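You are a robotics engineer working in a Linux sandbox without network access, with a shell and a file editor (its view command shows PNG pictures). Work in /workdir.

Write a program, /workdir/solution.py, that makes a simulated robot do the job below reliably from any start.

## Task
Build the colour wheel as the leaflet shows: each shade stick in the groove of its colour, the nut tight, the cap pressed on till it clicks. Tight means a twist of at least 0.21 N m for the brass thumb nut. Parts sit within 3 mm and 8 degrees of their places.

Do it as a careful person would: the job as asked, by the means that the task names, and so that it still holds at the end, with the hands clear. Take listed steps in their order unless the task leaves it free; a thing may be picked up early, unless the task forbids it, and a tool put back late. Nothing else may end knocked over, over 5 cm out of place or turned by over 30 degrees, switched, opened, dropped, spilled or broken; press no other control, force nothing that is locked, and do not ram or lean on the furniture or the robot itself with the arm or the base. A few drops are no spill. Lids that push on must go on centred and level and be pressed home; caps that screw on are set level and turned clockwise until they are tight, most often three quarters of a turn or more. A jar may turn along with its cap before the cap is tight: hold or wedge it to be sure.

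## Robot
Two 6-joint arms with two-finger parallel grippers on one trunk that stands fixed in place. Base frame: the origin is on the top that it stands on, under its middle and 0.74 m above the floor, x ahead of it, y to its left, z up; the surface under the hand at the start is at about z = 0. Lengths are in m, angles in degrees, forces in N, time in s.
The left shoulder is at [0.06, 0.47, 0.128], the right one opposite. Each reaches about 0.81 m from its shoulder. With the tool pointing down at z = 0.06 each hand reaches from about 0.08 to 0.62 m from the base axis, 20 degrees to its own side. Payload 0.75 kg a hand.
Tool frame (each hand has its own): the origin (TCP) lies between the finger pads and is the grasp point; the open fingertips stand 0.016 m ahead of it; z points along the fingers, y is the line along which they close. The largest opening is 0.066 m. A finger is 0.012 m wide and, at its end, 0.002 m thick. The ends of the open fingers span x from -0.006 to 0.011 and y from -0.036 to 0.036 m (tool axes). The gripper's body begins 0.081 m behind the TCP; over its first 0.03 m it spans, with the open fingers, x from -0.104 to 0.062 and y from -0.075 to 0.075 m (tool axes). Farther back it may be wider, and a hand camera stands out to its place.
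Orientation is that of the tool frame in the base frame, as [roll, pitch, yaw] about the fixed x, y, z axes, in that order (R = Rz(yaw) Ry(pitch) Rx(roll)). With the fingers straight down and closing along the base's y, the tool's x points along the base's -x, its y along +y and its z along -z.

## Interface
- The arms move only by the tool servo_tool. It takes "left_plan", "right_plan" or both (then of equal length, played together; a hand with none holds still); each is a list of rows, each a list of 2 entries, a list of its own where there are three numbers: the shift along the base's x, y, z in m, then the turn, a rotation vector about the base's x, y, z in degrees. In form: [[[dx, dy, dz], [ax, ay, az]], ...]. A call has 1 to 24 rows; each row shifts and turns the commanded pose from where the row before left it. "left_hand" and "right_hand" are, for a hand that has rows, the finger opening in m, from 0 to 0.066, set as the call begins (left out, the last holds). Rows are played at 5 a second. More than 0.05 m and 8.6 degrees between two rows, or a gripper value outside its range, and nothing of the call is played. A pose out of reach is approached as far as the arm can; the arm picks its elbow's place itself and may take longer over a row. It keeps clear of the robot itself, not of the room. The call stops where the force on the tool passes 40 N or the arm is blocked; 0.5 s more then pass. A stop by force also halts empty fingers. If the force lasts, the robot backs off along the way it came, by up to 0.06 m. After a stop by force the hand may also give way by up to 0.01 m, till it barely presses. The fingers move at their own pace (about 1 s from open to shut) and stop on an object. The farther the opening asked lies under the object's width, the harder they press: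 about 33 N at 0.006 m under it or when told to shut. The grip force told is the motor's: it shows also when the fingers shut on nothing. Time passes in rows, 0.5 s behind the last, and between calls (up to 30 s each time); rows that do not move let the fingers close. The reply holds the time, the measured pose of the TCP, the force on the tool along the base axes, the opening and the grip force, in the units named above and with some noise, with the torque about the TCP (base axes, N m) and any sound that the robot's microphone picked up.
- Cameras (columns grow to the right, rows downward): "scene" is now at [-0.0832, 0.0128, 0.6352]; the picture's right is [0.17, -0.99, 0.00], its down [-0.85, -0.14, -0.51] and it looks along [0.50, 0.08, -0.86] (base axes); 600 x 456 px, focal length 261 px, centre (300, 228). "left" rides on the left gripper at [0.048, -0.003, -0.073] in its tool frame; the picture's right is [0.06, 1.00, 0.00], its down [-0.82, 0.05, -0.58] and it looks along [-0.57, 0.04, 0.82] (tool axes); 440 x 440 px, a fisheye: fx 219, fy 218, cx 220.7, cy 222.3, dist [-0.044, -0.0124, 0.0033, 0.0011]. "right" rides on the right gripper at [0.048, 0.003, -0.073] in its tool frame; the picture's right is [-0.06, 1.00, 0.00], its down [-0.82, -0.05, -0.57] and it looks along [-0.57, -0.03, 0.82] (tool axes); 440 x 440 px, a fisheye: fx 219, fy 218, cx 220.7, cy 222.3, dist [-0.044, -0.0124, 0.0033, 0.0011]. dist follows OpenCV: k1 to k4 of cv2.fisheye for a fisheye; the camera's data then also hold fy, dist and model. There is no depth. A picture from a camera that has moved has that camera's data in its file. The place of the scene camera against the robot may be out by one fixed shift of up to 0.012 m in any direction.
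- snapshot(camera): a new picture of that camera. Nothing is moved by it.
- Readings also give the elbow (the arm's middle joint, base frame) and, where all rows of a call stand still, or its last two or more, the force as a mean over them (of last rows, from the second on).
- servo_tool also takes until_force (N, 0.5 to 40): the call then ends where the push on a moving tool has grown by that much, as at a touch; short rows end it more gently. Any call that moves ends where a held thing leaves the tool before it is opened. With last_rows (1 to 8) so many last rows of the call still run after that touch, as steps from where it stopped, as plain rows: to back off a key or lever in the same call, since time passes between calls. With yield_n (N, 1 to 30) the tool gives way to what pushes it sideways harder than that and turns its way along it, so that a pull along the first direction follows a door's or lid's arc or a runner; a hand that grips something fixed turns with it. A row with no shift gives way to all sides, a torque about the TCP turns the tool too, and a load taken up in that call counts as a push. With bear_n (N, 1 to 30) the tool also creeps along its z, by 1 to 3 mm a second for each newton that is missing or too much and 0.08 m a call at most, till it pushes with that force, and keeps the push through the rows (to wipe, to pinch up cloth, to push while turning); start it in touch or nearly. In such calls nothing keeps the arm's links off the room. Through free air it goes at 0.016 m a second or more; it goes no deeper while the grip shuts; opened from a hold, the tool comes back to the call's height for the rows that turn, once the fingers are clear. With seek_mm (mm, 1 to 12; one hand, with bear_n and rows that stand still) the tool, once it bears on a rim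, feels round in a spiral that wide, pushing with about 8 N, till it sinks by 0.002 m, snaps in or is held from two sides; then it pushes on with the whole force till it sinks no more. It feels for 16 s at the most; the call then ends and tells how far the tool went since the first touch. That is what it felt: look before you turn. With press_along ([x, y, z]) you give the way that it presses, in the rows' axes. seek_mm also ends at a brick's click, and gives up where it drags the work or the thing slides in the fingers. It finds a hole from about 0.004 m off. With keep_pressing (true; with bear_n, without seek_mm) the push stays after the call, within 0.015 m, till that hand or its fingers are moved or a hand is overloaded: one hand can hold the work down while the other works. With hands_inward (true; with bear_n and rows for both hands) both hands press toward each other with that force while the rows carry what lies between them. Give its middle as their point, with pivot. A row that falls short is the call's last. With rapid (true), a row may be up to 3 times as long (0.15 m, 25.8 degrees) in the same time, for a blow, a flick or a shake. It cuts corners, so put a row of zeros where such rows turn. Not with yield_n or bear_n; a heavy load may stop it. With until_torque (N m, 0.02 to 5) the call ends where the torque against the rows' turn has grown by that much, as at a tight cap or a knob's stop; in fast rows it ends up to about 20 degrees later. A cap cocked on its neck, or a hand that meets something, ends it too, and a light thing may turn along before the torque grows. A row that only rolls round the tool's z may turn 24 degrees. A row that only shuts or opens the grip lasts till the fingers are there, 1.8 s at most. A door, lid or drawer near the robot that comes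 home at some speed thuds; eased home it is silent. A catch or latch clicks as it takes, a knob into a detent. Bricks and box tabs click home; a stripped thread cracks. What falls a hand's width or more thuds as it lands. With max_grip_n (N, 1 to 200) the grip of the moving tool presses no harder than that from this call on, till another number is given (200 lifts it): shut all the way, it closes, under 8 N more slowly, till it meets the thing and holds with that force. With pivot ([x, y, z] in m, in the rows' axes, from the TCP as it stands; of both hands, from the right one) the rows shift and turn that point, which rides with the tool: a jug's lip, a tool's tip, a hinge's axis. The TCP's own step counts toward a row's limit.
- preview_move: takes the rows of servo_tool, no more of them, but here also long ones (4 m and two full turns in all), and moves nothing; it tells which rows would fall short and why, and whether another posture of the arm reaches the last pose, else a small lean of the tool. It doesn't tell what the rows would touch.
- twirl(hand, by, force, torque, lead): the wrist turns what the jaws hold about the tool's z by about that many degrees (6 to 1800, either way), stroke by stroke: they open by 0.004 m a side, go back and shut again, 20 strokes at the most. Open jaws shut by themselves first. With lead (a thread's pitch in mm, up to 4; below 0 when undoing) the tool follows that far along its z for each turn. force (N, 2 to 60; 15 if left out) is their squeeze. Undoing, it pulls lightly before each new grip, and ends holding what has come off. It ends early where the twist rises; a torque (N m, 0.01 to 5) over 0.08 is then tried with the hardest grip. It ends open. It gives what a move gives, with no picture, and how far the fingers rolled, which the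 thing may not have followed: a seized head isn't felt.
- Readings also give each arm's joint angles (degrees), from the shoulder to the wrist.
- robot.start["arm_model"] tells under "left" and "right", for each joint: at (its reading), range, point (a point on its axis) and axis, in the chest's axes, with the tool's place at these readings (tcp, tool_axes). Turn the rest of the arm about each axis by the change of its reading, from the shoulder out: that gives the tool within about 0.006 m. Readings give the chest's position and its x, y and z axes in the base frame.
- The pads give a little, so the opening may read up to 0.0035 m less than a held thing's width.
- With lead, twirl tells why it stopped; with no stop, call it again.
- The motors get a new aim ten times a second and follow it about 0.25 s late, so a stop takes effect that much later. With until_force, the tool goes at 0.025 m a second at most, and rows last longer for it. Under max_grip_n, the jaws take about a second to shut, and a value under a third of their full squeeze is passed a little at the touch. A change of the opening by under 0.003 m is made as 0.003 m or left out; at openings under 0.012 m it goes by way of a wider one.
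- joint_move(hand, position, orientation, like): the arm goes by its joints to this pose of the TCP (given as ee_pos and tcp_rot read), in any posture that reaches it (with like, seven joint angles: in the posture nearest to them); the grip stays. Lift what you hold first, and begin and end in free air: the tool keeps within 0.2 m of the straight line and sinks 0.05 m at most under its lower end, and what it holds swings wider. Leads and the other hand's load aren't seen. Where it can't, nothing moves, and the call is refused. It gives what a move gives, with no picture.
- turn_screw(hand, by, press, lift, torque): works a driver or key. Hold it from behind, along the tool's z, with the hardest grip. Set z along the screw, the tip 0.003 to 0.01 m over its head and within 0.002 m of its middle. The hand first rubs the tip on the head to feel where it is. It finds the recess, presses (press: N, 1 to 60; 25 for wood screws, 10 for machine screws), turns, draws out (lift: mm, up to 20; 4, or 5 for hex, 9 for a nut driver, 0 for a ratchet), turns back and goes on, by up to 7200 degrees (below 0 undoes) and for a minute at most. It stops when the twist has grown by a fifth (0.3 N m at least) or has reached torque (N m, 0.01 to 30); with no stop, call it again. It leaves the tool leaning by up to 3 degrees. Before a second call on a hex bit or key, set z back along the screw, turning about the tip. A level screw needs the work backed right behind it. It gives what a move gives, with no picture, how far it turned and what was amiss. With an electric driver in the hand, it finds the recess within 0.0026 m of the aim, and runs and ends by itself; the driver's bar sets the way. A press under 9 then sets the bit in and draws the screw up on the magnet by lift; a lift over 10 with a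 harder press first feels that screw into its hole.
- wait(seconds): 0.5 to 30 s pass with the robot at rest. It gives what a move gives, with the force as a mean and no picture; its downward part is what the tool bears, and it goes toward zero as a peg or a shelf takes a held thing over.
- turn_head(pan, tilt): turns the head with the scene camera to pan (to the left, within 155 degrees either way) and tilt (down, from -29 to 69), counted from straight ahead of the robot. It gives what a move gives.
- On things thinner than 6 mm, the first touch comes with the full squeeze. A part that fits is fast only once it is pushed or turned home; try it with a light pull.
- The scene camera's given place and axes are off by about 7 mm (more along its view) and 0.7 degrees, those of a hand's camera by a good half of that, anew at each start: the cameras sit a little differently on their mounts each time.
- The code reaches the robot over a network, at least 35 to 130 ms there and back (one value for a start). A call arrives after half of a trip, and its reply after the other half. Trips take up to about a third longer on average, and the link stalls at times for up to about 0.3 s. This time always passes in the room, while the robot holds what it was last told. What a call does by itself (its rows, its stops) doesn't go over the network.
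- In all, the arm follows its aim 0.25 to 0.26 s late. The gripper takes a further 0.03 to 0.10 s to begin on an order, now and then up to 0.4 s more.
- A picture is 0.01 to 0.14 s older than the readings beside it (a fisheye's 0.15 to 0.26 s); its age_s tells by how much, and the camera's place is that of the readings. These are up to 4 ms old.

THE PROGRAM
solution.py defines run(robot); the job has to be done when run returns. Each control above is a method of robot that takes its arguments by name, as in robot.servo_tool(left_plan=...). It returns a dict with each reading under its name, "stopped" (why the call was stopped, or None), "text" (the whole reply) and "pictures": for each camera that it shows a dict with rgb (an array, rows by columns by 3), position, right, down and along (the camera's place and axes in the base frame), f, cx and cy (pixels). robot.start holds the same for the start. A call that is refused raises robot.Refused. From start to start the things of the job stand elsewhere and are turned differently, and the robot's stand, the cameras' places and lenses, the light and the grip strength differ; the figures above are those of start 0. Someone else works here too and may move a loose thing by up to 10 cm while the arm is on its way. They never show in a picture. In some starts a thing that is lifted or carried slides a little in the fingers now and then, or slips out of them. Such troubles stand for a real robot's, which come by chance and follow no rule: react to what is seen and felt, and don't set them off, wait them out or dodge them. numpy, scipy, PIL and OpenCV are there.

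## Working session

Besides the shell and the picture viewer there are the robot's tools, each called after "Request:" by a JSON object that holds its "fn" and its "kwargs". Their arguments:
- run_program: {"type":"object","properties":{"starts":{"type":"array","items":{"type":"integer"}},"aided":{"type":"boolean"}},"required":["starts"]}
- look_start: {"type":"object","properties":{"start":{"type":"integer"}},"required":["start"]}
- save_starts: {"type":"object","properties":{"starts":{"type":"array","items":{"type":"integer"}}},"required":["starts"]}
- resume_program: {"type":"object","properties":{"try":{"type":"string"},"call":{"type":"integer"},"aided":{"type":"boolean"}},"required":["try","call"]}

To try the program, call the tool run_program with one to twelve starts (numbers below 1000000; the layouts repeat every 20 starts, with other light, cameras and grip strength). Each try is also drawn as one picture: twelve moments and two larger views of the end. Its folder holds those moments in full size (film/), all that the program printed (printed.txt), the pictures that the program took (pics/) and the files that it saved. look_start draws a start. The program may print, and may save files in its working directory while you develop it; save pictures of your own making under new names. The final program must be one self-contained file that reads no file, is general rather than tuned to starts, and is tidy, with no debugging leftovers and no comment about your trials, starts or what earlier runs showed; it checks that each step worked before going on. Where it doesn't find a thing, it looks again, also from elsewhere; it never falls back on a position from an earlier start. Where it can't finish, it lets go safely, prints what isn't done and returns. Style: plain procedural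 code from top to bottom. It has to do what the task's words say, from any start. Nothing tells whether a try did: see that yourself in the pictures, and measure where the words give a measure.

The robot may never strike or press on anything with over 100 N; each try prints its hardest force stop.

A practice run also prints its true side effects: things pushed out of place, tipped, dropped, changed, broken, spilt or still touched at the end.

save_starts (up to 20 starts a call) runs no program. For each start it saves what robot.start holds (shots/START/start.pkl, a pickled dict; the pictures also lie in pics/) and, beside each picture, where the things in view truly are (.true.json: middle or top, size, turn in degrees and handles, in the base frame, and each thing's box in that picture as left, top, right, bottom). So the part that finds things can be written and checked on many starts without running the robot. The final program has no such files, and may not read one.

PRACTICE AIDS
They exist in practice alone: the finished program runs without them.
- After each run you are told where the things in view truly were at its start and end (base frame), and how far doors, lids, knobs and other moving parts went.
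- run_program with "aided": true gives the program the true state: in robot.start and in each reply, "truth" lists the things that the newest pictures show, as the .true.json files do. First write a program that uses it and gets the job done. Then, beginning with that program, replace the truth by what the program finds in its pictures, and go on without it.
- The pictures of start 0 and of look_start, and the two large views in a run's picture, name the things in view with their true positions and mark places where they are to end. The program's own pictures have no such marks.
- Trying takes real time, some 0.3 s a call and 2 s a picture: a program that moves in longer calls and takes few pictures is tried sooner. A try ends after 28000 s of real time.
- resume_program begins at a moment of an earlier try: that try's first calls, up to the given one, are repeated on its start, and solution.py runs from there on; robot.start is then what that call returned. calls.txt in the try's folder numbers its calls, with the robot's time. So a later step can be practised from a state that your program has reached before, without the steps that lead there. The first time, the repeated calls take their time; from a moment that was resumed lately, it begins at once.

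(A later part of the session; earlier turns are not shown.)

```bash
cd /workdir; sed -n '/BUILT sleeve/,$p' runs/041_start117/trace.txt | grep -vE "step err|wheel \[|^.{0,8} look" | cut -c1-165 | head -130
```

```text
[681] BUILT sleeve call 515
[686]   travel right [ 325.3 -118.1   66.6] [-180.     0.   -98.1] err [-0.7  0.3 -0.7] [-0.1  0.1 -0. ] F [2.8 2.7 5. ]
[686]    anyhow washer [ 320.8 -134.    17.8] [ 3.3  3.6 29.5] 0.74 True
[686]   INSPECT washer [ 322.  -136.5    8. ] [0. 0. 0.] True
[686] PLAN washer 3.3 0.0 right [-0.1  0.1 13.2] [180.  10. 150.]
[698]   travel right [ 320.7 -134.    65.9] [-180.    10.   179.5] err [-0.2  1.1 -0.9] [ 0.1  0.2 -0.1] F [1.7 2.9 5.2]
[698]    see washer [ 0.5 -0.7  0.2] [-0.  -0.1  0. ] at [ 321.6 -134.4   18. ] [-0.  -0.1 29.5] share 0.88
[700]    see washer [0.1 0.1 0.1] [-0.1 -0.1  0. ] at [ 321.6 -134.3   18. ] [-0.1 -0.1 29.5] share 0.78
[704]    fingers 0.0 0.0211 16.8
[706]    see washer [-0.1 -0.3 -0.3] [-0.  -0.1  0. ] at [ 321.1 -134.6   32.1] [ 0.1 -0.  29.3] share 0.82
[706]    held [ 1.   0.4 11.9] [-174.8   -8.6  149.5] in seat [   0.5 -138.2  -75.9] [ 0.3  0.1 28.4]
[711]   travel right [317.7   2.5 162.2] [-179.6   10.1 -119.1] err [0.7 0.1 1. ] [ 0.2 -0.1  0.2] F [ -9.6 -16.4  -5.5]
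[711]    see washer [ 0.4 -0.3 -0.7] [-0.4 -1.   0. ] at [317.7   3.9 148.6] [-0.6 -0.7 90.7] share 0.78
[711]    held [ 0.6  0.3 12.7] [-175.2   -7.6  149.6] in seat [-0.3  0.2 40.8] [-0.3 -0.8 89.8]
[711]    see washer [ 0.1 -0.1 -0.1] [-0.  -0.3  0. ] at [317.7   4.  148.5] [-0.6 -1.  90.7] share 0.74
[711]    held [ 0.5  0.3 12.8] [-175.2   -7.3  149.7] in seat [-0.2  0.3 40.7] [-0.3 -1.1 89.8]
[713]    see washer [ 0.1 -0.  -0.1] [0.  0.4 0. ] at [317.8   3.8 137.2] [-0.1  0.6 91. ] share 0.64
[713]    held [ 0.4  0.3 12.9] [-175.2   -7.7  149.6] in seat [-0.2  0.2 29.4] [ 0.2  0.5 90.2]
[717]    see washer None at None share 0.44
[717] PRINT Trouble with the washer: the washer is not in the fingers as it should be.
[720]    fingers 0.033 0.0332 0.1
[725]   travel right [ 240. -340.  230.] [180.   0. 180.] err [ 0.1 -1.3  0.1] [-0.2 -0.   0.1] F [6.2 5.  4.1]
[731]   travel left [320.5   0.9 174.4] [180.  15. 119.] err [-0.  -0.7 -0.3] [ 0.2  0.2 -0.1] F [-7.6 15.3 -6. ]
[731]    see washer [-0.1  0.1  1.7] [-0.  -0.4  0. ] at [318.    3.8 109.5] [-0.1 -0.6  0.9] share 0.60
[731]    misplaced washer [0.15 1.71 0.39 0.  ]
[731] BUILT washer call 551
[734]   travel left [208.8  63.6  79.9] [180.    0.  138.7] err [ 0.2  0.9 -0.4] [-0.   0.2  0.1] F [  5.6 -13.   -0.6]
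[734]    anyhow nut [194.8  75.3   8.4] [-0.1 -0.2  0. ] 0.9 True
[734]   INSPECT nut [193.   76.5   8. ] [0. 0. 0.] True
[734] PLAN nut 0.3 0.2 left [ 1.  -1.7 18.5] [180.   0. 120.]
[739]   travel left [195.8  73.6  61.9] [180.   0. 120.] err [0.3 0.4 0.7] [0.1 0.  0.1] F [  4.6 -14.   -1.2]
[739]    see nut [-0.1 -0.7 -0.2] [-0.2 -0.   0. ] at [194.7  74.6   8.2] [-0.2 -0.   0. ] share 0.88
[741]    see nut [ 0.2  0.3 -0. ] [-0.  -0.1  0. ] at [194.9  74.9   8.1] [-0.  -0.1  0. ] share 0.90
[745]    fingers 0.0 0.0273 15.9
[747]    see nut [0.1 0.4 1.1] [0.2 0.2 0. ] at [195.   75.7  24.5] [ 0.1  0.  -0.1] share 0.86
[747]    held [ 2.3  0.  17. ] [-179.7   -0.3  119.7] in seat [-122.3   74.1  -84.7] [ 0.2  0.3 -1. ]
[750]    ! stopped in row 6 (left hand): the held thing left the tool; the commanded pose is now the measured one ['stopped in row 6 (left hand): the held thing left
[750] PRINT Trouble with the nut: stopped in row 6 (left hand): the held thing left the tool.
[755]   travel left [240. 340. 230.] [180.   0. 180.] err [ 0.7 -0.4 -0.7] [ 0.   0.2 -0.1] F [ 6.9 -6.7  2.8]
[760]   travel right [320.1   6.  179.8] [-180.    15.  -118.6] err [ 1.2 -0.3  1.7] [ 0.1 -0.3  0.2] F [ -8.8 -15.9  -6.7]
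[760]    see nut None at None share 0.38
[760]    misplaced nut [inf inf inf inf]
[764]   travel right [ 240. -340.  230.] [180.   0. 180.] err [-0.8 -0.8 -0.5] [ 0.  -0.  -0.1] F [6.3 5.2 3.3]
[768]   travel left [191.5 101.   79.9] [180.    0.  109.6] err [-0.1 -0.4 -0.6] [ 0.2 -0.   0.1] F [-2.8 10.9 -0.4]
[768]    anyhow nut [183.  118.8   5.8] [-0.1 -0.   0. ] 0.65 True
[768]   INSPECT nut [184. 120.   8.] [0. 0. 0.] True
[768] PLAN nut 0.6 0.3 left [-1.4 -1.4 18.5] [180.   0.  45.]
[776]   travel left [181.6 117.4  59.3] [180.   0.  45.] err [ 0.2  0.2 -0.1] [ 0.1 -0.   0.1] F [ 2.2 -2.3  4.7]
[776]    see nut [0.  0.2 0.2] [-0.1  0.1 -0. ] at [183.  119.1   6. ] [-0.1  0.1 -0. ] share 0.57
[778]    see nut [-0.4 -0.  -1.1] [-0.1 -0.   0. ] at [182.7 119.1   4.9] [-0.1 -0.  -0. ] share 0.68
[784]    fingers 0.0 0.0279 15.4
[786]    ! stopped in row 6 (left hand): the held thing left the tool; the commanded pose is now the measured one ['stopped in row 6 (left hand): the held thing left
[786] PRINT Trouble with the nut: stopped in row 6 (left hand): the held thing left the tool.
[788]    fingers 0.016 0.0161 0.1
[797]   travel left [240. 340. 230.] [180.   0. 180.] err [ 1.5 -0.1  0.1] [-0.1  0.   0.2] F [ 0.  -1.9 -6.7]
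[802]   travel left [318.7   0.1 184.9] [180.  15.  89.] err [ 0.2 -0.5  1. ] [-0.5 -0.1 -0.1] F [-8.9 15.6 -6.1]
[802]    see nut None at None share 0.31
[802]    misplaced nut [inf inf inf inf]
[806]   travel left [240. 340. 230.] [180.   0. 180.] err [-0.4 -0.8  0.1] [0.1 0.  0.2] F [ 7.3 -6.3  4.3]
[811]   travel left [171.3 102.5  79.9] [180.    0.   49.5] err [0.2 0.9 0.9] [ 0.1 -0.  -0. ] F [-2.4 10.9  0.1]
[811]    anyhow nut [164.2 109.3  22.3] [ 179.1   80.6 -179.1] 0.34 False
[811]   INSPECT nut [184.  118.5   8. ] [0. 0. 0.] False
[819]   travel left [420.9 456.8  71.9] [180.    0.  149.4] err [0.4 0.7 1.7] [-0.1 -0.1  0.1] F [-0.9  0.   3. ]
[819]    anyhow nut [390.9 461.9  15. ] [178.7  83.4 -58.7] 0.38 False
[819]   INSPECT nut [403.  466.5   0. ] [0. 0. 0.] False
[826]   travel left [318.4 184.5 160.5] [180.    0.  132.1] err [0.1 0.1 0.2] [-0.   0.2 -0.3] F [-6.8  8.8 -5. ]
[830]   travel left [197.5  21.7 109.3] [180.    0.   48.6] err [-0.  -0.8  1.1] [-0.1  0.   0. ] F [-3.  14.2 -2.1]
[830]    anyhow nut [205.5  28.6   7.1] [0. 0. 0.] 0.74 True
[830]   INSPECT nut [206.5  33.    8. ] [0. 0. 0.] True
[830] PLAN nut 6.2 0.4 right [-4.8  1.3 17.3] [180. -20. -15.]
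[839]   travel left [240. 340. 230.] [180.   0. 180.] err [ 0.5  0.3 -0.7] [ 0.  -0.1 -0.1] F [ 3.5 -3.3  0. ]
[846]   travel right [200.7  29.9  59.3] [180. -20. -15.] err [-0.4  0.4 -0.6] [0.  0.1 0.2] F [0.6 3.8 4.3]
[846]    see nut [-0.8 -0.5 -1.3] [-0.  -0.1  0. ] at [204.7  28.1   5.7] [-0.  -0.1  0. ] share 0.80
[848]    see nut [ 0.1 -0.1 -0.7] [-0. -0.  0.] at [204.8  28.    5. ] [-0. -0.  0.] share 0.73
[854]    fingers 0.0 0.0295 15.7
[856]    see nut [ 0.  -0.6 -0.3] [-0.4 -1.3  0. ] at [204.4  27.5  18.7] [-0.6 -1.3 -0.1] share 0.67
[856]    held [-1.8  0.4 20.2] [-175.2  -18.1  -15.7] in seat [-113.7   25.8  -90.7] [-0.6 -1.  -1. ]
[866]   travel right [309.6   6.1 170. ] [-179.9  -19.   -14.1] err [ 1.2 -1.   2.4] [ 0.1 -0.4 -0.2] F [ 8.9 22.1  4.1]
[866]    see nut [ 0.8 -0.   0.1] [-0.3 -3.6  0. ] at [313.7   5.6 148. ] [-0.5 -3.5  1.1] share 0.66
[866]    held [-1.1  0.2 20.3] [-175.6  -14.5  -15.4] in seat [-4.2  2.  38.2] [-0.4 -3.2  0.2]
[866]    see nut [ 0.5 -0.1  0.2] [-0.8 -2.3  0. ] at [314.2   5.5 148.2] [-1.3 -5.8  1.1] share 0.73
[866]    held [-0.5  0.2 20.3] [-176.4  -12.2  -15.3] in seat [-3.7  1.8 38.4] [-1.2 -5.5  0.2]
[872]    see nut [-0.2  0.1 -0.1] [0.5 1.6 0. ] at [316.7   3.2 139.7] [0.4 1.6 0.8] share 0.70
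[872]    held [-0.7  0.2 20.3] [-175.9  -13.9  -15.4] in seat [-1.3 -0.5 29.8] [ 0.5  1.8 -0.1]
[874]    see nut [-0.4  0.2 -0.3] [1.4 1.4 0. ] at [317.1   3.1 128. ] [1.3 1.5 1. ] share 0.64
[874]    held [-1.2  0.1 20.5] [-174.4  -15.3  -15.5] in seat [-0.9 -0.6 18.2] [1.4 1.7 0.1]
[877]    fingers 0.044 0.0443 0.0
[879]    see nut [-0.2 -0.  -7.2] [ 0.1 -1.3 -0. ] at [317.3   3.3 106.6] [ 0.1 -1.5  0.9] share 0.80
[879]    misplaced nut [ 0.18 -2.75  1.34  0.  ]
[887]   travel right [ 240. -340.  230.] [180.   0. 180.] err [-0.5 -0.5 -0.4] [ 0.1  0.2 -0.3] F [6.1 5.3 3.4]
[891]   travel left [318.    3.7 159.8] [-179.8   -0.1  -91. ] err [0.3 0.8 1.5] [-0.1 -0.2 -0.1] F [-11.1  19.5  -7.4]
[891]    see nut [-0.3 -0.5 -4.7] [1.5 0.3 0. ] at [317.7   3.5 109.7] [1.4 0.1 0.9] share 0.52
[891]    misplaced nut [ 0.6  -0.19  1.49  0.  ]
[895]    fingers 0.0 0.0267 33.0
[897]    bear 13 [  7.2 -12.8  15.7] depth 13
[910]      torque 0.008 q5 -148.7 0.0267 [-4.7  6.9  1.2]
[912]    fingers 0.044 0.0437 0.1
[921]    see nut None at None share 0.43
[921]    misplaced nut [inf inf inf inf]
[921] PRINT Trouble with the nut: the nut is not on the post.
[927]   travel left [240. 340. 230.] [180.   0. 180.] err [ 0.5 -1.2  0.6] [0.  0.  0.1] F [ 6.6 -5.5  2.7]
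[932]   travel right [320.1   6.  179.8] [-180.    15.  -118.6] err [-0.1  1.2  1.8] [ 0.1 -0.3 -0.1] F [ -8.1 -15.6  -6.8]
[932]    see nut [ 0.3 -0.7 -8.5] [ 1.5 -1.  -0. ] at [318.5   2.9 105.6] [ 1.4 -1.3  0.9] share 0.74
[932]    misplaced nut [ 0.75 -3.98  1.84  0.  ]
[936]   travel right [ 240. -340.  230.] [180.   0. 180.] err [-0.8  0.1 -0.1] [-0.1  0.2 -0.2] F [6.5 5.5 2.2]
[940]   travel left [318.    3.7 159.8] [-179.8   -0.1  -91. ] err [1.2 0.1 0.9] [-0.1  0.   0. ] F [-10.2  19.7  -7. ]
[940]    see nut [  0.3  -0.3 -10.1] [-0.1 -0.4  0. ] at [318.7   3.7 104.2] [-0.1 -0.5  0.8] share 0.67
[940]    misplaced nut [ 0.44 -5.6   0.42  0.  ]
[944]    fingers 0.0 0.0288 32.9
[947]    bear 13 [  6.7 -10.5  14.2] depth 11
[956]      torque 0.072 q5 -149.1 0.0288 [-0.3  1.5  4.3]
[958]    fingers 0.044 0.044 0.1
[967]    see nut None at None share 0.43
[967]    misplaced nut [inf inf inf inf]
[967] PRINT Trouble with the nut: the nut is not on the post.
[974]   travel left [240. 340. 230.] [180.   0. 180.] err [-0.1 -0.2  0.3] [-0.1  0.1 -0.2] F [ 6.7 -6.6  4.1]
[979]   travel left [312.1  15.9 183.6] [180.  30. 119.] err [ 0.7 -1.5  1.4] [-0.2  0.1 -0.2] F [-6.1 10.9 -2.7]
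[979]    see nut None at None share 0.44
[979]    misplaced nut [inf inf inf inf]
[983]   travel left [240. 340. 230.] [180.   0. 180.] err [ 0.9 -0.3  1.3] [0.  0.2 0.1] F [ 7.  -6.   3.7]
[988]   travel left [484.5 496.7  67.4] [-180.   -10.  -148.6] err [-0.1 -0.3  0.9] [ 0.  -0.1  0.1] F [ 0.3 -0.6  4.6]
[988]    anyhow nut [483.7 474.   -0.3] [-0.  0.  0.] 0.08 True
[988]   INSPECT nut [458.5 480.    0. ] [0. 0. 0.] False
[995]   travel left [417.9 455.2  71.9] [180.    0.  149.2] err [-0.6 -0.2  0.4] [-0.2  0.1 -0.1] F [1.9 0.4 5.3]
[995]    anyhow nut [375.9 459.7  17.1] [ 177.4   85.1 -177.3] 0.4 False
[995]   INSPECT nut [400. 465.   0.] [0. 0. 0.] False
[1001]   travel left [318.4 184.5 160.5] [180.    0.  132.1] err [-0.1 -1.3  0.8] [ 0.   0.2 -0.2] F [-7.8  9.7 -3.8]
[1007]   travel left [452.  150.4  71.9] [180.    0.   22.9] err [ 0.3 -0.2  0.3] [-0.  -0.1  0.2] F [-9.5  7.5  0.2]
[1007]    anyhow nut [468.9 174.1  14.6] [ 179.9   85.5 -179.9] 0.44 True
[1007]   INSPECT nut [470.5 159.    0. ] [0. 0. 0.] False
```

```bash
cd /workdir && ls && wc -l src/*.py && cat src/n_main.py src/m_nut.py
```

```text
build.sh
dev
pics
runs
shots
show.py
solution.py
src
start0
   88 src/a_geom.py
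  215 src/b_arm.py
  156 src/c_cam.py
  118 src/d_wheel.py
   94 src/dbg.py
   86 src/e_stick.py
  142 src/f_round.py
  155 src/g_way.py
  157 src/h_plan.py
  132 src/i_find.py
   79 src/j_ready.py
  208 src/k_sticks.py
   66 src/l_search.py
  115 src/m_nut.py
   83 src/n_main.py
   14 src/x1.py
   14 src/x7.py
 1922 total


# ---------------------------------------------------------------- the job

def free_hand(hand):
    """Rids a hand of its load without letting it fall, and lifts it clear."""
    arm = ARMS[hand]
    relax(hand)
    if arm["load"] and reading(hand, "gripper_width") < 0.006:
        arm.update(load=None, held=np.eye(4))
    if arm["load"]:
        foot = (inverse(WORLD["wheel"]) @ hand_pose(hand) @ arm["held"])[:3, 3]
        if arm["load"] in SHAPES and np.hypot(*foot[:2]) < 0.004 and foot[2] < POST_HEIGHT - 0.003:
            let_go(hand)
        else:
            set_down(hand)
    elif reading(hand, "grip_force") > 3:
        set_fingers(hand, min(reading(hand, "gripper_width") + 0.016, 0.066))
        move(hand, raised(hand, hand_pose(hand), hand_pose(hand)[2, 3] + 0.025), 0.01)


def view_place(name):
    """A close picture of a part's place on the wheel, once the head has seen where the wheel stands."""
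    rough, score = spot_wheel(look_over())
    if score > 0.5 and np.linalg.norm(gap(rough, WORLD["wheel"]) * np.repeat([1, 0.08], 3)) > 0.015:
        WORLD["wheel"] = rough
    return look_down(apply(WORLD["wheel"] @ seat(name), outline(name).mean(0)), 0.13, 15 * (name in SHAPES))


def build(name, doubted=False):
    """Brings a part to its place and makes it fast there; after any trouble it looks again and starts anew."""
    for attempt in range(8):
        try:
            hand, WORLD["attempt"] = None, attempt
            if attempt or doubted:
                for each in HANDS:
                    free_hand(each)
            if not ((attempt or doubted) and in_place(view_place(name), name)):
                if attempt or name in SHAPES or name not in WORLD["places"]:
                    locate(name)
                hand, hold = pick(name)
                (seat_stick if name in COLOURS else put_on_post)(hand, hold)
            WORLD["places"].pop(name, None)
            if name == "nut":
                WORLD["built"].append(name)
                tighten_nut()
            if name == "cap":
                press_cap(hand)
            WORLD["places"].pop(name, None)
            WORLD["built"] += [name] * (name not in WORLD["built"])
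            return
        except Trouble as trouble:
            WORLD["built"] = [other for other in WORLD["built"] if other != name]
            print("Trouble with the %s: %s." % (title(name), trouble))
    raise Trouble("the %s could not be put in its place" % title(name))


def check_sticks():
    """Makes sure that all sticks still lie in their grooves before they are covered."""
    picture = look_down(WORLD["wheel"][:3, 3], 0.16)
    for colour in COLOURS:
        if not in_place(picture, colour):
            WORLD["built"].remove(colour)
            build(colour, True)


def run(robot):
    set_up(robot)
    try:
        get_ready()
        for colour in COLOURS:
            build(colour)
        check_sticks()
        for name in SHAPES:
            build(name)
    except Trouble as trouble:
        print("Stopped: %s. Not done: %s." % (trouble, ", ".join(title(name) for name in PARTS if name not in WORLD["built"])))
    for hand in HANDS:
        try:
            free_hand(hand)
            park(hand)
        except Trouble as trouble:
            print("The %s hand is not clear: %s." % (hand, trouble))


# ---------------------------------------------------------------- the nut and the cap

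TIGHT = 0.21
WRIST_FRICTION = 0.06
STROKE = 300 * DEG


def clicked():
    """Whether anything has clicked since the last part was picked up."""
    return any("snap" in sound or "click" in sound for sound in WORLD["heard"])


def bear_down(hand, force, give):
    """Aims ever further below what the tool touches until it pushes with this force, has sunk this far or something clicks."""
    start, height = ARMS[hand]["aim"], hand_pose(hand)[2, 3]
    for depth in np.arange(0.008, force / 500 + 0.005, 0.004):
        play(hand, [shifted(start, -UP * depth)], rest=2)
        if reading(hand, "force")[2] > force or hand_pose(hand)[2, 3] < height - give or clicked():
            break


def over_post(hand, height):
    """The tool's axes that run most nearly along the post with the TCP this high over the wheel."""
    top, tilt = apply(WORLD["wheel"], UP * height), rotation(np.cross(UP, WORLD["wheel"][:3, 2]))
    for lean in np.arange(0, 25, 0.5) * DEG:
        axes = tilt @ tool_axes(bearing(top - ARMS[hand]["shoulder"]), lean)
        q = posture(hand, frame(axes, top))
        if q is not None and q[2] > 28 * DEG:
            return axes
    raise Trouble("the post is out of reach")


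def twist(hand):
    """The torque that the wrist exerts clockwise about the tool, its own friction included."""
    return -reading(hand, "wrist_torque") @ hand_pose(hand)[:3, 2]


def twist_home(hand):
    """Turns the seated nut on in small steps; returns the greatest twist that it took, less the wrist's own friction."""
    greatest = 0
    for _ in range(25):
        play(hand, [ARMS[hand]["aim"] @ frame(turn_z(3 * DEG))], rest=2)
        if reading(hand, "gripper_width") < WIDTHS["nut"] - 0.004:
            break
        greatest = max(greatest, twist(hand) - WRIST_FRICTION)
        if greatest > 1.6 * TIGHT:
            break
    return greatest


def tighten_nut():
    """Screws the nut down stroke by stroke, bearing on it so that the stand cannot turn along."""
    hand = nearer_hand("nut")
    arm, twists, seated = ARMS[hand], [], False

    def grip(wheel, rise):
        axes = over_post(hand, POST_HEIGHT + 0.012) @ turn_z(-STROKE / 2)
        return frame(axes, apply(wheel @ seat("nut"), UP * (rise + 0.0105)) - 0.0105 * axes[:, 2])

    above = grip(WORLD["wheel"], LOOSE["nut"])
    travel(hand, raised(hand, above, above[2, 3] + 0.02), OPENINGS["nut"])
    for _ in range(18):
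        picture = look(hand)
        aside, rise = misplacement(picture, "nut")[:2]
        if aside > 0.003:
            raise Trouble("the nut is not on the post")
        if twists and rise < 0.0025 and max(twists) > TIGHT * (1.35 if len(twists) < 3 else 1):
            move(hand, raised(hand, above, above[2, 3] + 0.02), 0.01)
            print("The nut took a twist of %.2f N m." % max(twists))
            return
        goal = grip(look_at_wheel(picture), rise)
        step(hand, goal)
        if np.linalg.norm(gap(goal, hand_pose(hand))[:2]) > 0.0015:
            settle(hand, goal, 0.001)
        relax(hand)
        set_fingers(hand, 0.0, max_grip_n=200)
        bear_down(hand, 13, 0.003)
        start = arm["q"][5]
        if seated:
            twists.append(twist_home(hand))
            seated = twists[-1] > 0.1
        else:
            seated = bool(play(hand, [arm["aim"] @ frame(turn_z(STROKE * k / 3)) for k in (1, 2, 3)], until_torque=0.15)["stopped"])
        relax(hand)
        set_fingers(hand, OPENINGS["nut"])
        back = (start - arm["q"][5]) * (arm["axes"][5] @ arm["tcp"][:3, 2])
        play(hand, [arm["aim"] @ frame(turn_z(back * k / 3)) for k in (1, 2, 3)], rest=2)
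    raise Trouble("the nut does not get tight")


def press_cap(hand=None):
    """Presses the cap home with the hand that holds it, or else from above with shut fingers."""
    if hand:
        set_fingers(hand, 0.0, max_grip_n=200)
        relax(hand)
        bear_down(hand, 30, 0.008)
        relax(hand)
        leave(hand)
    if not clicked():
        top = seat("cap")[2, 3] + LOOSE["cap"] + height_of("cap")
        hand = nearer_hand("cap")
        axes = over_post(hand, top + 0.03)
        travel(hand, frame(axes, apply(WORLD["wheel"], UP * (top + 0.012)) - axes @ TIP), OPENINGS["cap"])
        goal = frame(axes, apply(look_at_wheel(look(hand)), UP * (top + 0.002)) - axes @ TIP)
        set_fingers(hand, 0.0)
        settle(hand, goal)
        relax(hand)
        bear_down(hand, 32, 0.012)
        relax(hand)
        move(hand, shifted(goal, UP * 0.01), 0.01)
        set_fingers(hand, OPENINGS["cap"])
        if not (clicked() and in_place(look(hand), "cap")):
            raise Trouble("the cap does not click")
```

```bash
cd /workdir && cat src/k_sticks.py src/l_search.py
```

```text
# ---------------------------------------------------------------- handling parts

# How far above their places the nut and the cap rest before they are turned or pressed home.
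LOOSE = {"nut": 0.009, "cap": 0.004}


def flattened(pose):
    """The pose with its slight tilt left out; a marked tilt is kept."""
    return frame(turn_z(bearing(pose[:3, 0])), pose[:3, 3]) if pose[2, 2] > np.cos(5 * DEG) else pose


def see(picture, name, pose, reach, loose=False):
    """Finds a part near a pose, which may be loose in tilt too; returns None if it is not there."""
    if name in COLOURS:
        return see_stick(picture, name, pose, reach)
    pose, share = see_round(picture, name, pose, reach, *(0.003, 0.04) if loose else ())
    return pose if share > 0.45 else None


def look_at_part(hand, name, reach):
    """Measures a loose part anew from where the hand stands."""
    pose = WORLD["places"].pop(name)
    pose = see(look(hand), name, pose, reach, pose[2, 2] < 0.99)
    if pose is None:
        raise Trouble("the %s is not where it was" % title(name))
    WORLD["places"][name] = flattened(pose)
    return WORLD["places"][name]


def look_at_load(hand, strict=True):
    """Measures how the load sits in the fingers; returns the picture."""
    arm, picture = ARMS[hand], look(hand)
    pose = see(picture, arm["load"], hand_pose(hand) @ arm["held"], 24, True)
    if reading(hand, "gripper_width") < 0.006 or (pose is None and strict):
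        raise Trouble("the %s is not in the fingers as it should be" % title(arm["load"]))
    if pose is not None:
        arm["held"] = inverse(hand_pose(hand)) @ pose
    return picture


def look_at_wheel(picture):
    """The wheel's pose as this close picture shows it; a marked shift, turn or tilt is noted for later."""
    pose, _, count = measure_wheel(picture, 0, (0.002, 0.008))
    if count < 45 or np.linalg.norm(gap(picture["pose"] @ pose, WORLD["wheel"]) * np.repeat([1, 0.15], 3)) > 0.002:
        other, _, more = measure_wheel(picture, 24, (0.004, 0.03))
        pose, count = (other, more) if more > count else (pose, count)
    if count < 30:
        before, WORLD["wheel"] = WORLD["wheel"], spot_wheel(picture)[0]
        pose, _, count = measure_wheel(picture, 12, (0.004, 0.03))
        WORLD["wheel"] = before
    if count < 30:
        raise Trouble("the wheel is not where it was")
    pose = picture["pose"] @ pose
    shift = gap(pose, WORLD["wheel"])
    if np.linalg.norm(shift[3:5]) > DEG and count > 55:
        WORLD["wheel"] = pose
    elif np.linalg.norm(shift[:2]) > 0.003 or abs(shift[5]) > 2 * DEG:
        WORLD["wheel"] = frame(turn_z(shift[5]) @ WORLD["wheel"][:3, :3], WORLD["wheel"][:3, 3] + shift[:3] * [1, 1, 0])
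    return pose


def take(hand, name, grip):
    """Picks a part up with this grip."""
    arm = ARMS[hand]
    travel(hand, shifted(WORLD["places"][name] @ grip, UP * 0.035), OPENINGS[name])
    pose = look_at_part(hand, name, 30)
    step(hand, shifted(pose @ grip, UP * 0.012))
    pose = look_at_part(hand, name, 8)
    lower(hand, pose @ grip)
    width = set_fingers(hand, 0.0, max_grip_n=18)
    if abs(width - WIDTHS[name]) > 0.004:
        raise Trouble("the fingers missed the %s" % title(name))
    arm.update(load=name, held=inverse(hand_pose(hand)) @ WORLD["places"].pop(name))
    WORLD["heard"] = []
    move(hand, shifted(hand_pose(hand), UP * 0.016), 0.008)
    look_at_load(hand)


def let_go(hand):
    """Opens the fingers and lifts them clear, and notes where the load was left."""
    arm, name = ARMS[hand], ARMS[hand]["load"]
    WORLD["places"][name] = hand_pose(hand) @ arm["held"]
    arm.update(load=None, held=np.eye(4))
    set_fingers(hand, OPENINGS[name])
    move(hand, raised(hand, hand_pose(hand), hand_pose(hand)[2, 3] + 0.02), 0.01)


def set_down(hand):
    """Sets the load down at a free spot, upright if its grip allows."""
    arm, name = ARMS[hand], ARMS[hand]["load"]
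    spot = plan_relay(hand, name, inverse(arm["held"]), (0, 12, 24, 32, 180))[1]
    if spot is None:
        raise Trouble("there is no room to set the %s down" % title(name))
    travel(hand, shifted(spot @ inverse(arm["held"]), UP * 0.025))
    look_at_load(hand, False)
    goal = spot @ inverse(arm["held"])
    lower(hand, shifted(goal, UP * max(0.001, floor_at(spot[:3, 3]) + 0.001 - apply(goal, TIP)[2])))
    let_go(hand)


def engage(hand, hold, wheel=None):
    """Lines the load's hole up over the pin or post and lowers it on to it, a little aside if it does not go."""
    arm = ARMS[hand]

    def miss(aside):
        picture = look_at_load(hand)
        goal = shifted((look_at_wheel(picture) if wheel is None else wheel) @ hold, aside)
        error = gap(goal, hand_pose(hand) @ arm["held"])
        return goal @ inverse(arm["held"]), np.linalg.norm(error[:2]), -error[2]

    for offset in ((0, 0), (0, 0), (1, 0), (-1, 0), (0, 1), (0, -1)):
        aside = hand_pose(hand)[:3, :2] @ offset * [0.0013, 0.0013, 0]
        for attempt in range(5):
            goal, off, above = miss(aside)
            if off < 0.0008 + 0.0001 * attempt and above < 0.012:
                break
            settle(hand, shifted(goal, UP * 0.0085))
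        lower(hand, shifted(goal, UP * 0.0003))
        _, off, above = miss(np.zeros(3))
        if off < (0.0016 if wheel is None else 0.003) and above < 0.0035:
            return
        move(hand, shifted(hand_pose(hand), UP * 0.013), 0.007)
    raise Trouble("the %s does not go on" % title(arm["load"]))


def misplacement(picture, name):
    """How far a part lies off its place on the wheel: sideways, upwards, in tilt and in turn; infinite if it is not seen there."""
    place = look_at_wheel(picture) @ seat(name)
    pose = see(picture, name, shifted(place, UP * LOOSE.get(name, 0) / 2), 12 + 1000 * LOOSE.get(name, 0), True)
    if pose is None or (name in SHAPES and not shows_paint(picture, pose, name)) or (name == "white" and not shows_white_end(picture, pose)):
        return np.full(4, np.inf)
    miss = gap(inverse(place) @ pose, np.eye(4))
    return np.array([np.linalg.norm(miss[:2]), miss[2], np.linalg.norm(miss[3:5]), abs(miss[5]) * (name in COLOURS)])


def in_place(picture, name):
    """Whether a close picture shows a part in its groove or on the post, if not yet turned or pressed home."""
    limits = (0.0018, 0.002, 6 * DEG, 5 * DEG) if name in COLOURS else (0.003, 0.003 + LOOSE.get(name, 0), 8 * DEG, 1)
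    return np.all(misplacement(picture, name) < limits)


def leave(hand):
    """Lets go of the load and checks that it is in its place."""
    name = ARMS[hand]["load"]
    let_go(hand)
    if not in_place(look(hand), name):
        raise Trouble("the %s is not seen in its place" % title(name))


def seat_stick(hand, hold):
    """Lowers the held stick's hole over its pin and leaves it in its groove."""
    travel(hand, shifted(WORLD["wheel"] @ hold @ inverse(ARMS[hand]["held"]), UP * 0.022))
    engage(hand, hold)
    leave(hand)


def lead_down(hand, hold, wheel, end):
    """Leads the load down the post to this height; where its bore catches, it is lifted off and tried a little aside."""
    height, aside = hold[2, 3], np.zeros(3)
    asides = [level(turn * DEG) * size for size in (0.0013, 0.0022) for turn in (0, 180, 90, 270)]
    while height > end:
        deeper = max(end, height - 0.014)
        goal = wheel @ frame(hold[:3, :3], UP * deeper) @ inverse(ARMS[hand]["held"])
        step(hand, shifted(goal, aside))
        short = hand_pose(hand)[2, 3] - goal[2, 3]
        if short < 0.004:
            height = deeper
        elif asides:
            aside, height = asides.pop(0), deeper + short
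            relax(hand)
            step(hand, shifted(goal, aside + UP * (short + 0.003)))
        else:
            relax(hand)
            return


def put_on_post(hand, hold):
    """Brings the held part's bore over the tip of the post and leads it down, but for the cap, to the parts below."""
    arm, name = ARMS[hand], ARMS[hand]["load"]
    above = shifted(WORLD["wheel"] @ hold @ inverse(arm["held"]), UP * 0.02)
    travel(hand, viewpoint(hand, name, above))
    wheel = look_at_wheel(look_at_load(hand))
    if np.linalg.norm(gap(above, hand_pose(hand))[:3]) > 0.01:
        travel(hand, shifted(wheel @ hold @ inverse(arm["held"]), UP * 0.02))
    engage(hand, hold, wheel)
    if name != "cap":
        lead_down(hand, hold, wheel, seat(name)[2, 3] + LOOSE.get(name, 0) + (0.0045 if name == "washer" else 0.002))
        leave(hand)


def pick(name):
    """Takes a part with a hand that can bring it to its place, by way of the table if it is better changed over."""
    cost, _, hand, grip = plan(name, WORLD["places"][name])
    for first, giver, way in takings(name, WORLD["places"][name], obstacles(name))[:1]:
        if cost > first + 3.5 and cost > first + 3.5 + plan_relay(giver, name, way)[0]:
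            take(giver, name, way)
            set_down(giver)
            if name in COLOURS:
                look_at_part(giver, name, 24)
            else:
                locate(name)
            _, _, hand, grip = plan(name, WORLD["places"][name])
    if hand is None:
        raise Trouble("no hand can bring the %s to its place" % title(name))
    take(hand, name, grip)
    return hand, placing(hand, name, grip, obstacles(name))[1]


# ---------------------------------------------------------------- searching

# Places on the mat, from its middle, that the hands look down on when the head does not see a part.
SURVEY = ((0, 0.17), (0, -0.17), (-0.13, 0.08), (-0.13, -0.08), (0.1, 0.1), (0.1, -0.1), (-0.05, 0.31), (-0.05, -0.31))
# A line of sight of the hand's camera, in the tool frame, that passes clear of the fingers.
SIGHT = unit([-0.2, 0, 1])


def look_down(point, nearest, slant=0):
    """A picture of a point from above or at a slant, from no nearer than this, by the hand that gets there most easily."""
    points, views = obstacles(), []
    for hand in HANDS:
        for turn in np.arange(-150, 151, 30) * DEG:
            for lean in (-10, 0, 15, 30):
                axes = tool_axes(bearing(point - ARMS[hand]["shoulder"]) + turn, lean * DEG)
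                for distance in np.arange(nearest, 0.29, 0.03):
                    view = frame(axes, point - axes @ (distance * SIGHT + ARMS[hand]["mount"][:3, 3]))
                    q = posture(hand, shifted(view, UP * 0.02), 3 * DEG)
                    if q is not None and clearance(view, hand_boxes(0.066), points) > 0.018:
                        cost = abs(turn) / 2 + 30 * distance + abs(lean - slant) / 20 + max(0, 1.1 - q[2]) * 3
                        views.append((cost + doubt(), hand, view))
                        break
    if not views:
        raise Trouble("no hand gets a view")
    _, hand, view = min(views, key=lambda entry: entry[0])
    travel(hand, view, 0.066)
    return look(hand)


def guesses(picture, name):
    """The poses at which a picture may show a part, the likeliest first."""
    if name in SHAPES:
        return [pose for score, pose in spot_round(picture, name) if score > 0.15]
    found = [entry for height in (MAT_TOP + STICK_THICK, RACK_TOP, WHEEL_TOP + 0.004)
             for entry in spot_sticks(picture, [name], height, np.arange(0, 360, 12) * DEG)[name]]
    return [pose for score, pose in sorted(found, key=lambda entry: -entry[0])
            if score > 0.35 and not taken(name, pose) and not off_limits(apply(pose, [[0, 0, 0], NAIL])).any()][:6]


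def inspect(name, guess):
    """Looks closely at a place where a part may be, and notes its pose if it is there."""
    picture = look_down(apply(guess, outline(name).mean(0)), 0.13)
    if name in COLOURS:
        poses = (see_stick(picture, name, pose, 30 if pose is guess else 8) for pose in [guess] + guesses(picture, name))
        pose = next((pose for pose in poses if pose is not None and shows_colour(picture, pose, name) and not taken(name, pose)), None)
    else:
        pose, share = see_round_anyhow(picture, name, guess)
        if share < 0.55 or not shows_paint(picture, pose, name) or masked(picture, name, apply(pose, outline(name).mean(0)), 0.006, 0):
            pose = None
    if pose is not None:
        WORLD["places"][name] = flattened(pose)
    return pose is not None


def locate(name):
    """Finds a part where it last was, or else by the head's camera, or else by the hands' cameras."""
    if name in WORLD["places"] and inspect(name, WORLD["places"][name]):
        return
    WORLD["places"].pop(name, None)
    for spot in (None,) + SURVEY:
        picture = look_over() if spot is None else look_down(apply(WORLD["mat"], np.r_[spot, 0]), 0.23)
        if any(inspect(name, guess) for guess in guesses(picture, name)[:2]):
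            return
    raise Trouble("the %s is not to be found" % title(name))
```

```bash
cd /workdir && cat src/f_round.py src/j_ready.py
```

```text
# ---------------------------------------------------------------- seeing round parts

# Radius and height of the rims of each round part, from its foot up; its frame lies in the middle of its foot.
SHAPES = {
    "cover": ((0.044, 0), (0.044, 0.006), (0.014, 0.006), (0.014, 0.022)),
    "sleeve": ((0.011, 0), (0.011, 0.036)),
    "washer": ((0.011, 0), (0.011, 0.002)),
    "nut": ((0.01465, 0.004), (0.01465, 0.015)),
    "cap": ((0.0089, 0), (0.0089, 0.0118), (0.0079, 0.0154), (0.005, 0.0182), (0.001, 0.0195))}
BORE = 0.0043
# Tilts at which a round part may lean or lie, and how much better than upright such a fit has to be.
TILTS = {"cover": ((12, 0.1),), "sleeve": ((20, 0.15), (55, 0.1), (90, 0.1)), "washer": ((20, 0.2),),
         "nut": ((20, 0.15), (90, 0.15)), "cap": ((30, 0.2), (102, 0.1), (114, 0.1))}
PAINTS = {"cover": (40, 40, 42), "sleeve": (190, 50, 105), "washer": (120, 118, 112), "nut": (150, 115, 35), "cap": (190, 50, 105)}


def height_of(name):
    return SHAPES[name][-1][1]


def round_edges(name, eye):
    """Points on the outline and the creases of a round part as seen from a point of its frame, and the edges' directions."""
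    rims = np.array(SHAPES[name])
    profile = np.vstack([[0, rims[0, 1]], rims, [0, rims[-1, 1]]])
    normals = unit(np.diff(profile, axis=0)[:, ::-1] * [1, -1])
    far, side = np.hypot(*eye[:2]), bearing(eye)
    points, along = [], []
    circles = [(radius, height, normals[[k, k + 1]]) for k, (radius, height) in enumerate(rims)]
    circles += [(BORE, 0, normals[[0, 0]])] + [(BORE, rims[-1, 1], normals[[-1, -1]])] * (name != "cap")
    for radius, height, sides in circles:
        for angle in side + (np.arange(0, 1, 1 / int(12 + 1100 * radius)) + 0.01) * 2 * np.pi:
            faces = sides @ unit([far * np.cos(angle - side) - radius, eye[2] - height]) > 0.05
            if faces.sum() == 1 or (faces.all() and (radius == BORE or sides[0] @ sides[1] < 0.5)):
                points.append(radius * level(angle) + UP * height)
                along.append(level(angle + np.pi / 2))
    for low, high, (outward, upward) in zip(rims, rims[1:], normals[1:]):
        cosine = (low[0] * outward - upward * (eye[2] - low[1])) / (far * outward + 1e-9)
        count = int(np.linalg.norm(high - low) * far / np.linalg.norm(eye) / 0.0015)
        for angle in side + np.arccos(cosine) * np.array([1, -1]) if abs(cosine) < 1 else ():
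            for radius, height in low + (high - low) * (np.arange(count)[:, None] + 0.5) / count:
                points.append(radius * level(angle) + UP * height)
                along.append(unit((high - low)[0] * level(angle) + UP * (high - low)[1]))
    return np.array(points), np.array(along)


def behind_fingers(picture, points):
    """Which points, given in the camera's frame, a finger hides."""
    mount = ARMS[picture["hand"]]["mount"]
    eye, sight = mount[:3, 3], points @ mount[:3, :3].T
    share = np.minimum((0.017 - eye[2]) / np.maximum(sight[:, 2], 1e-6), (eye[0] + 0.012) / np.maximum(-sight[:, 0], 1e-6))
    last = eye + np.minimum(share, 1)[:, None] * sight
    return (last[:, 0] < 0.014) & (np.abs(last[:, 1]) > picture["opening"] / 2 + 0.001)


def seen_edges(picture, name, pose):
    """The visible edge points of a round part at a pose in the camera's frame, their pixels and normals."""
    points, along = round_edges(name, inverse(pose)[:3, 3])
    uv = project(picture, apply(pose, points))
    tangent = unit(project(picture, apply(pose, points + 1e-4 * along)) - uv)
    keep = in_view(picture, uv) & ~behind_fingers(picture, apply(pose, points))
    return points[keep], uv[keep], tangent[keep] @ [[0, -1], [1, 0]]


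def edge_strength(picture, uv, normal):
    """How sharply the colour changes across these pixels along the normals, rather than along the edge."""
    if "slopes" not in picture:
        logs = np.log(cv2.GaussianBlur(picture["image"], (0, 0), 0.8) + 25)
        logs = 1.5 * logs - 0.5 * logs.mean(2, keepdims=True)
        dx, dy = cv2.Sobel(logs, -1, 1, 0) / 8, cv2.Sobel(logs, -1, 0, 1) / 8
        picture["slopes"] = np.dstack([(dx * dx).mean(2), (dx * dy).mean(2), (dy * dy).mean(2)])
    xx, xy, yy = np.moveaxis(sample(picture["slopes"], uv), -1, 0)
    across = xx * normal[..., 0] ** 2 + 2 * xy * normal[..., 0] * normal[..., 1] + yy * normal[..., 1] ** 2
    return np.sqrt(np.maximum(across, 0)) - np.sqrt(np.maximum(xx + yy - across, 0))


def fit_round(picture, name, pose, prior, spread):
    """Fits a round part's edges, in the camera's frame; returns its pose and the share of the edges that was found."""
    share = 0
    for reach, scale in ((3, 2), (2.5, 1.5), (2, 1), (1.5, 0.7), (1.5, 0.5)):
        points, uv, normal = seen_edges(picture, name, pose)
        if len(points) < 15:
            return pose, 0
        offsets = np.arange(-reach, reach + 0.01, 0.25)
        strength = edge_strength(picture, uv[:, None] + offsets[:, None] * normal[:, None], normal[:, None])
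        best = np.argmax(strength * np.exp(-0.3 * (offsets / reach) ** 2), 1)
        good = (strength[np.arange(len(uv)), best] > 0.008) & (best > 0) & (best < len(offsets) - 1)
        uv = sharpen_edges(picture, uv, normal, offsets[best], 1.6)
        pose, miss, _ = fit_edges(picture, pose, points[good], uv[good], normal[good], scale, prior, spread)
        share = (np.abs(miss) < 0.7).sum() / len(points)
    return pose, share


def see_round(picture, name, pose, reach, depth=0.002, tilt=0.01):
    """Finds a round part within reach pixels of where it is expected; returns its pose and how well it fits."""
    camera = picture["pose"]
    prior = inverse(camera) @ pose
    _, uv, normal = seen_edges(picture, name, prior)
    if len(uv) < 15:
        return pose, 0
    steps = np.arange(-reach, reach + 0.1, 1.0)
    shifts = np.stack(np.meshgrid(steps, steps), -1)
    scores = np.tanh(edge_strength(picture, uv + shifts[:, :, None], normal) / 0.025).mean(2)
    fits = []
    for cell in peaks(scores, 3, 3):
        sight = rays(picture, uv.mean(0) + np.array([[0, 0], shifts[cell]])) @ camera[:3, :3].T
        drop = apply(pose, UP * height_of(name) / 2)[2] - camera[2, 3]
        guess = inverse(camera) @ shifted(pose, drop * (sight[1] / sight[1, 2] - sight[0] / sight[0, 2]))
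        fits.append(fit_round(picture, name, guess, guess, [0.004, 0.004, depth, tilt, tilt, 0.001]))
    found, share = max(fits, key=lambda fit: fit[1])
    return camera @ found, share


def shows_paint(picture, pose, name):
    """Whether a round part has about the hue that it should, in light or shade; metal may also glare."""
    spots = ring(SHAPES[name][-1][0] * 0.7, height_of(name), 12) * [1, 1, 1 if pose[2, 2] > 0.9 else 0.5]
    seen = sample(picture["image"], pixels(picture, apply(pose, spots)))
    lit = seen * np.clip(sum(PAINTS[name]) / (seen.sum(1, keepdims=True) + 1), 1, 3)
    glaring = (seen[:, :2].min(1) > 195) & (name in ("nut", "washer"))
    return np.mean((np.linalg.norm(tint(lit) - tint(PAINTS[name]), axis=1) < 0.2) | glaring) >= 0.5


def opening_seen(picture, pose, name):
    """1 where the bore in a round part's foot should be in view and is, -1 where it should be and is not, else 0."""
    if unit(apply(inverse(pose), picture["pose"][:3, 3]))[2] > -0.12:
        return 0
    bore, around = (np.median(sample(picture["image"], pixels(picture, apply(pose, ring(radius, 0, 12)))).sum(1)) for radius in (0.0015, 0.0068))
    return 1 if bore < 0.85 * around else -1


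def see_round_anyhow(picture, name, pose):
    """Finds a round part that may stand, lean or lie about where it is expected; returns its pose and how well it fits."""
    centre, middle = apply(pose, UP * height_of(name) / 2), frame(None, -UP * height_of(name) / 2)
    floor = max(lowest(name, pose), floor_at(centre))
    best = see_round(picture, name, frame(None, np.r_[centre[:2], floor]), 36)
    for tilt, doubtful in TILTS[name] if best[1] < 0.9 else ():
        for heading in np.arange(0, 360, 30) * DEG:
            guess = resting(name, frame(turn_z(heading) @ rotation([0, tilt * DEG, 0]), centre) @ middle, floor)
            found, share = see_round(picture, name, guess, 24, 0.004, 0.15)
            best = max(best, (found, share - doubtful + 0.2 * opening_seen(picture, found, name)), key=lambda fit: fit[1])
    return best


# Views of the wheel: turn from the shoulder's bearing, distance back, height and lean; the last ones are spares.
VIEWS = ((0, 0.11, 0.19, 0), (0, 0.03, 0.19, 25), (-50, 0.11, 0.17, 0), (-65, 0.1, 0.11, 0), (0, 0.1, 0.1, 0), (0, 0.12, 0.11, -15),
         (0, 0.08, 0.11, 25), (60, 0.1, 0.11, 0), (50, 0.07, 0.16, 15), (35, 0.08, 0.11, 25), (35, 0.12, 0.11, -15), (-35, 0.08, 0.11, 25),
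         (-35, 0.12, 0.11, -15), (95, 0.1, 0.13, 0), (-95, 0.1, 0.13, 0), (20, 0.05, 0.2, 0))


def look_over():
    """A picture from the head with the hands out of the way, shifted so that it agrees with the hands' view of the wheel."""
    for hand in HANDS:
        park(hand)
    picture = look("scene")
    picture["pose"] = shifted(picture["pose"], WORLD["shift"])
    return picture


def calibrate_hand(hand):
    """Shows the wheel to a hand's camera from several sides; tells whether it was seen often enough."""
    seen = 0
    for turn, back, height, lean in VIEWS:
        centre = WORLD["wheel"][:3, 3]
        heading = bearing(centre - ARMS[hand]["shoulder"]) + turn * DEG
        goal = frame(tool_axes(heading, lean * DEG), np.r_[centre[:2], height] - back * level(heading))
        if seen < 9 and posture(hand, goal, 2 * DEG) is not None and clearance(goal, hand_boxes(0.066), obstacles()) > 0.02:
            travel(hand, goal)
            if add_view(hand):
                seen += 1
                calibrate()
    return seen >= 4


def taken(name, pose):
    """Whether another part is known to lie where this one is thought to be."""
    middle = apply(pose, outline(name).mean(0))
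    return any(np.linalg.norm(apply(at, outline(other).mean(0)) - middle) < 0.016 for other, at in other_parts(name).items())


def read_rack(hand):
    """Looks down on the sticks on this hand's side of the mat and notes where each colour lies."""
    side = np.sign(ARMS[hand]["shoulder"][1])
    heading = bearing(WORLD["mat"][:3, 0]) + side * 90 * DEG
    travel(hand, frame(tool_axes(heading, -8 * DEG), apply(WORLD["mat"], [0, side * 0.27, 0.14])))
    picture = look(hand)
    missing = [colour for colour in COLOURS if colour not in WORLD["places"]]
    for colour, guesses in spot_sticks(picture, missing, RACK_TOP, [heading]).items():
        for score, guess in guesses:
            likely = score > 0.4 and side * apply(inverse(WORLD["mat"]), guess[:3, 3])[1] > 0.1 and not taken(colour, guess)
            pose = see_stick(picture, colour, guess, 4) if likely else None
            if pose is not None and shows_colour(picture, pose, colour) and not taken(colour, pose):
                WORLD["places"][colour] = pose
                WORLD["rails"].append(apply(pose, [[x, y, -0.002] for x in (0.001, 0.04) for y in (-0.018, -0.006, 0.006, 0.018)]))
                break


def get_ready():
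    """Finds the mat and the wheel, calibrates the hands on the wheel and notes where the parts lie."""
    for hand in HANDS:
        move(hand, PARK[hand])
        step(hand, PARK[hand])
    picture = look("scene")
    for _ in range(3):
        rough = spot_wheel(picture)[0]
        WORLD.update(mat=spot_mat(picture), wheel=rough, views=[])
        for arm in ARMS.values():
            arm.update(offsets=np.zeros(6), mount=arm["told_mount"])
        seen = all(calibrate_hand(hand) for hand in HANDS)
        picture = look_over()
        if seen and np.linalg.norm(gap(spot_wheel(picture)[0], rough) * np.repeat([1, 0.05], 3)) < 0.012:
            break
    else:
        raise Trouble("the wheel is not seen well")
    WORLD["shift"] = (WORLD["wheel"] - rough)[:3, 3] * [1, 1, 0]
    WORLD["mat"] = shifted(WORLD["mat"], WORLD["shift"])
    picture["pose"] = shifted(picture["pose"], WORLD["shift"])
    for hand in HANDS[::-1]:
        read_rack(hand)
    for name in ("cover", "sleeve", "cap", "nut", "washer"):
        WORLD["places"][name] = spot_round(picture, name)[0][1]
```

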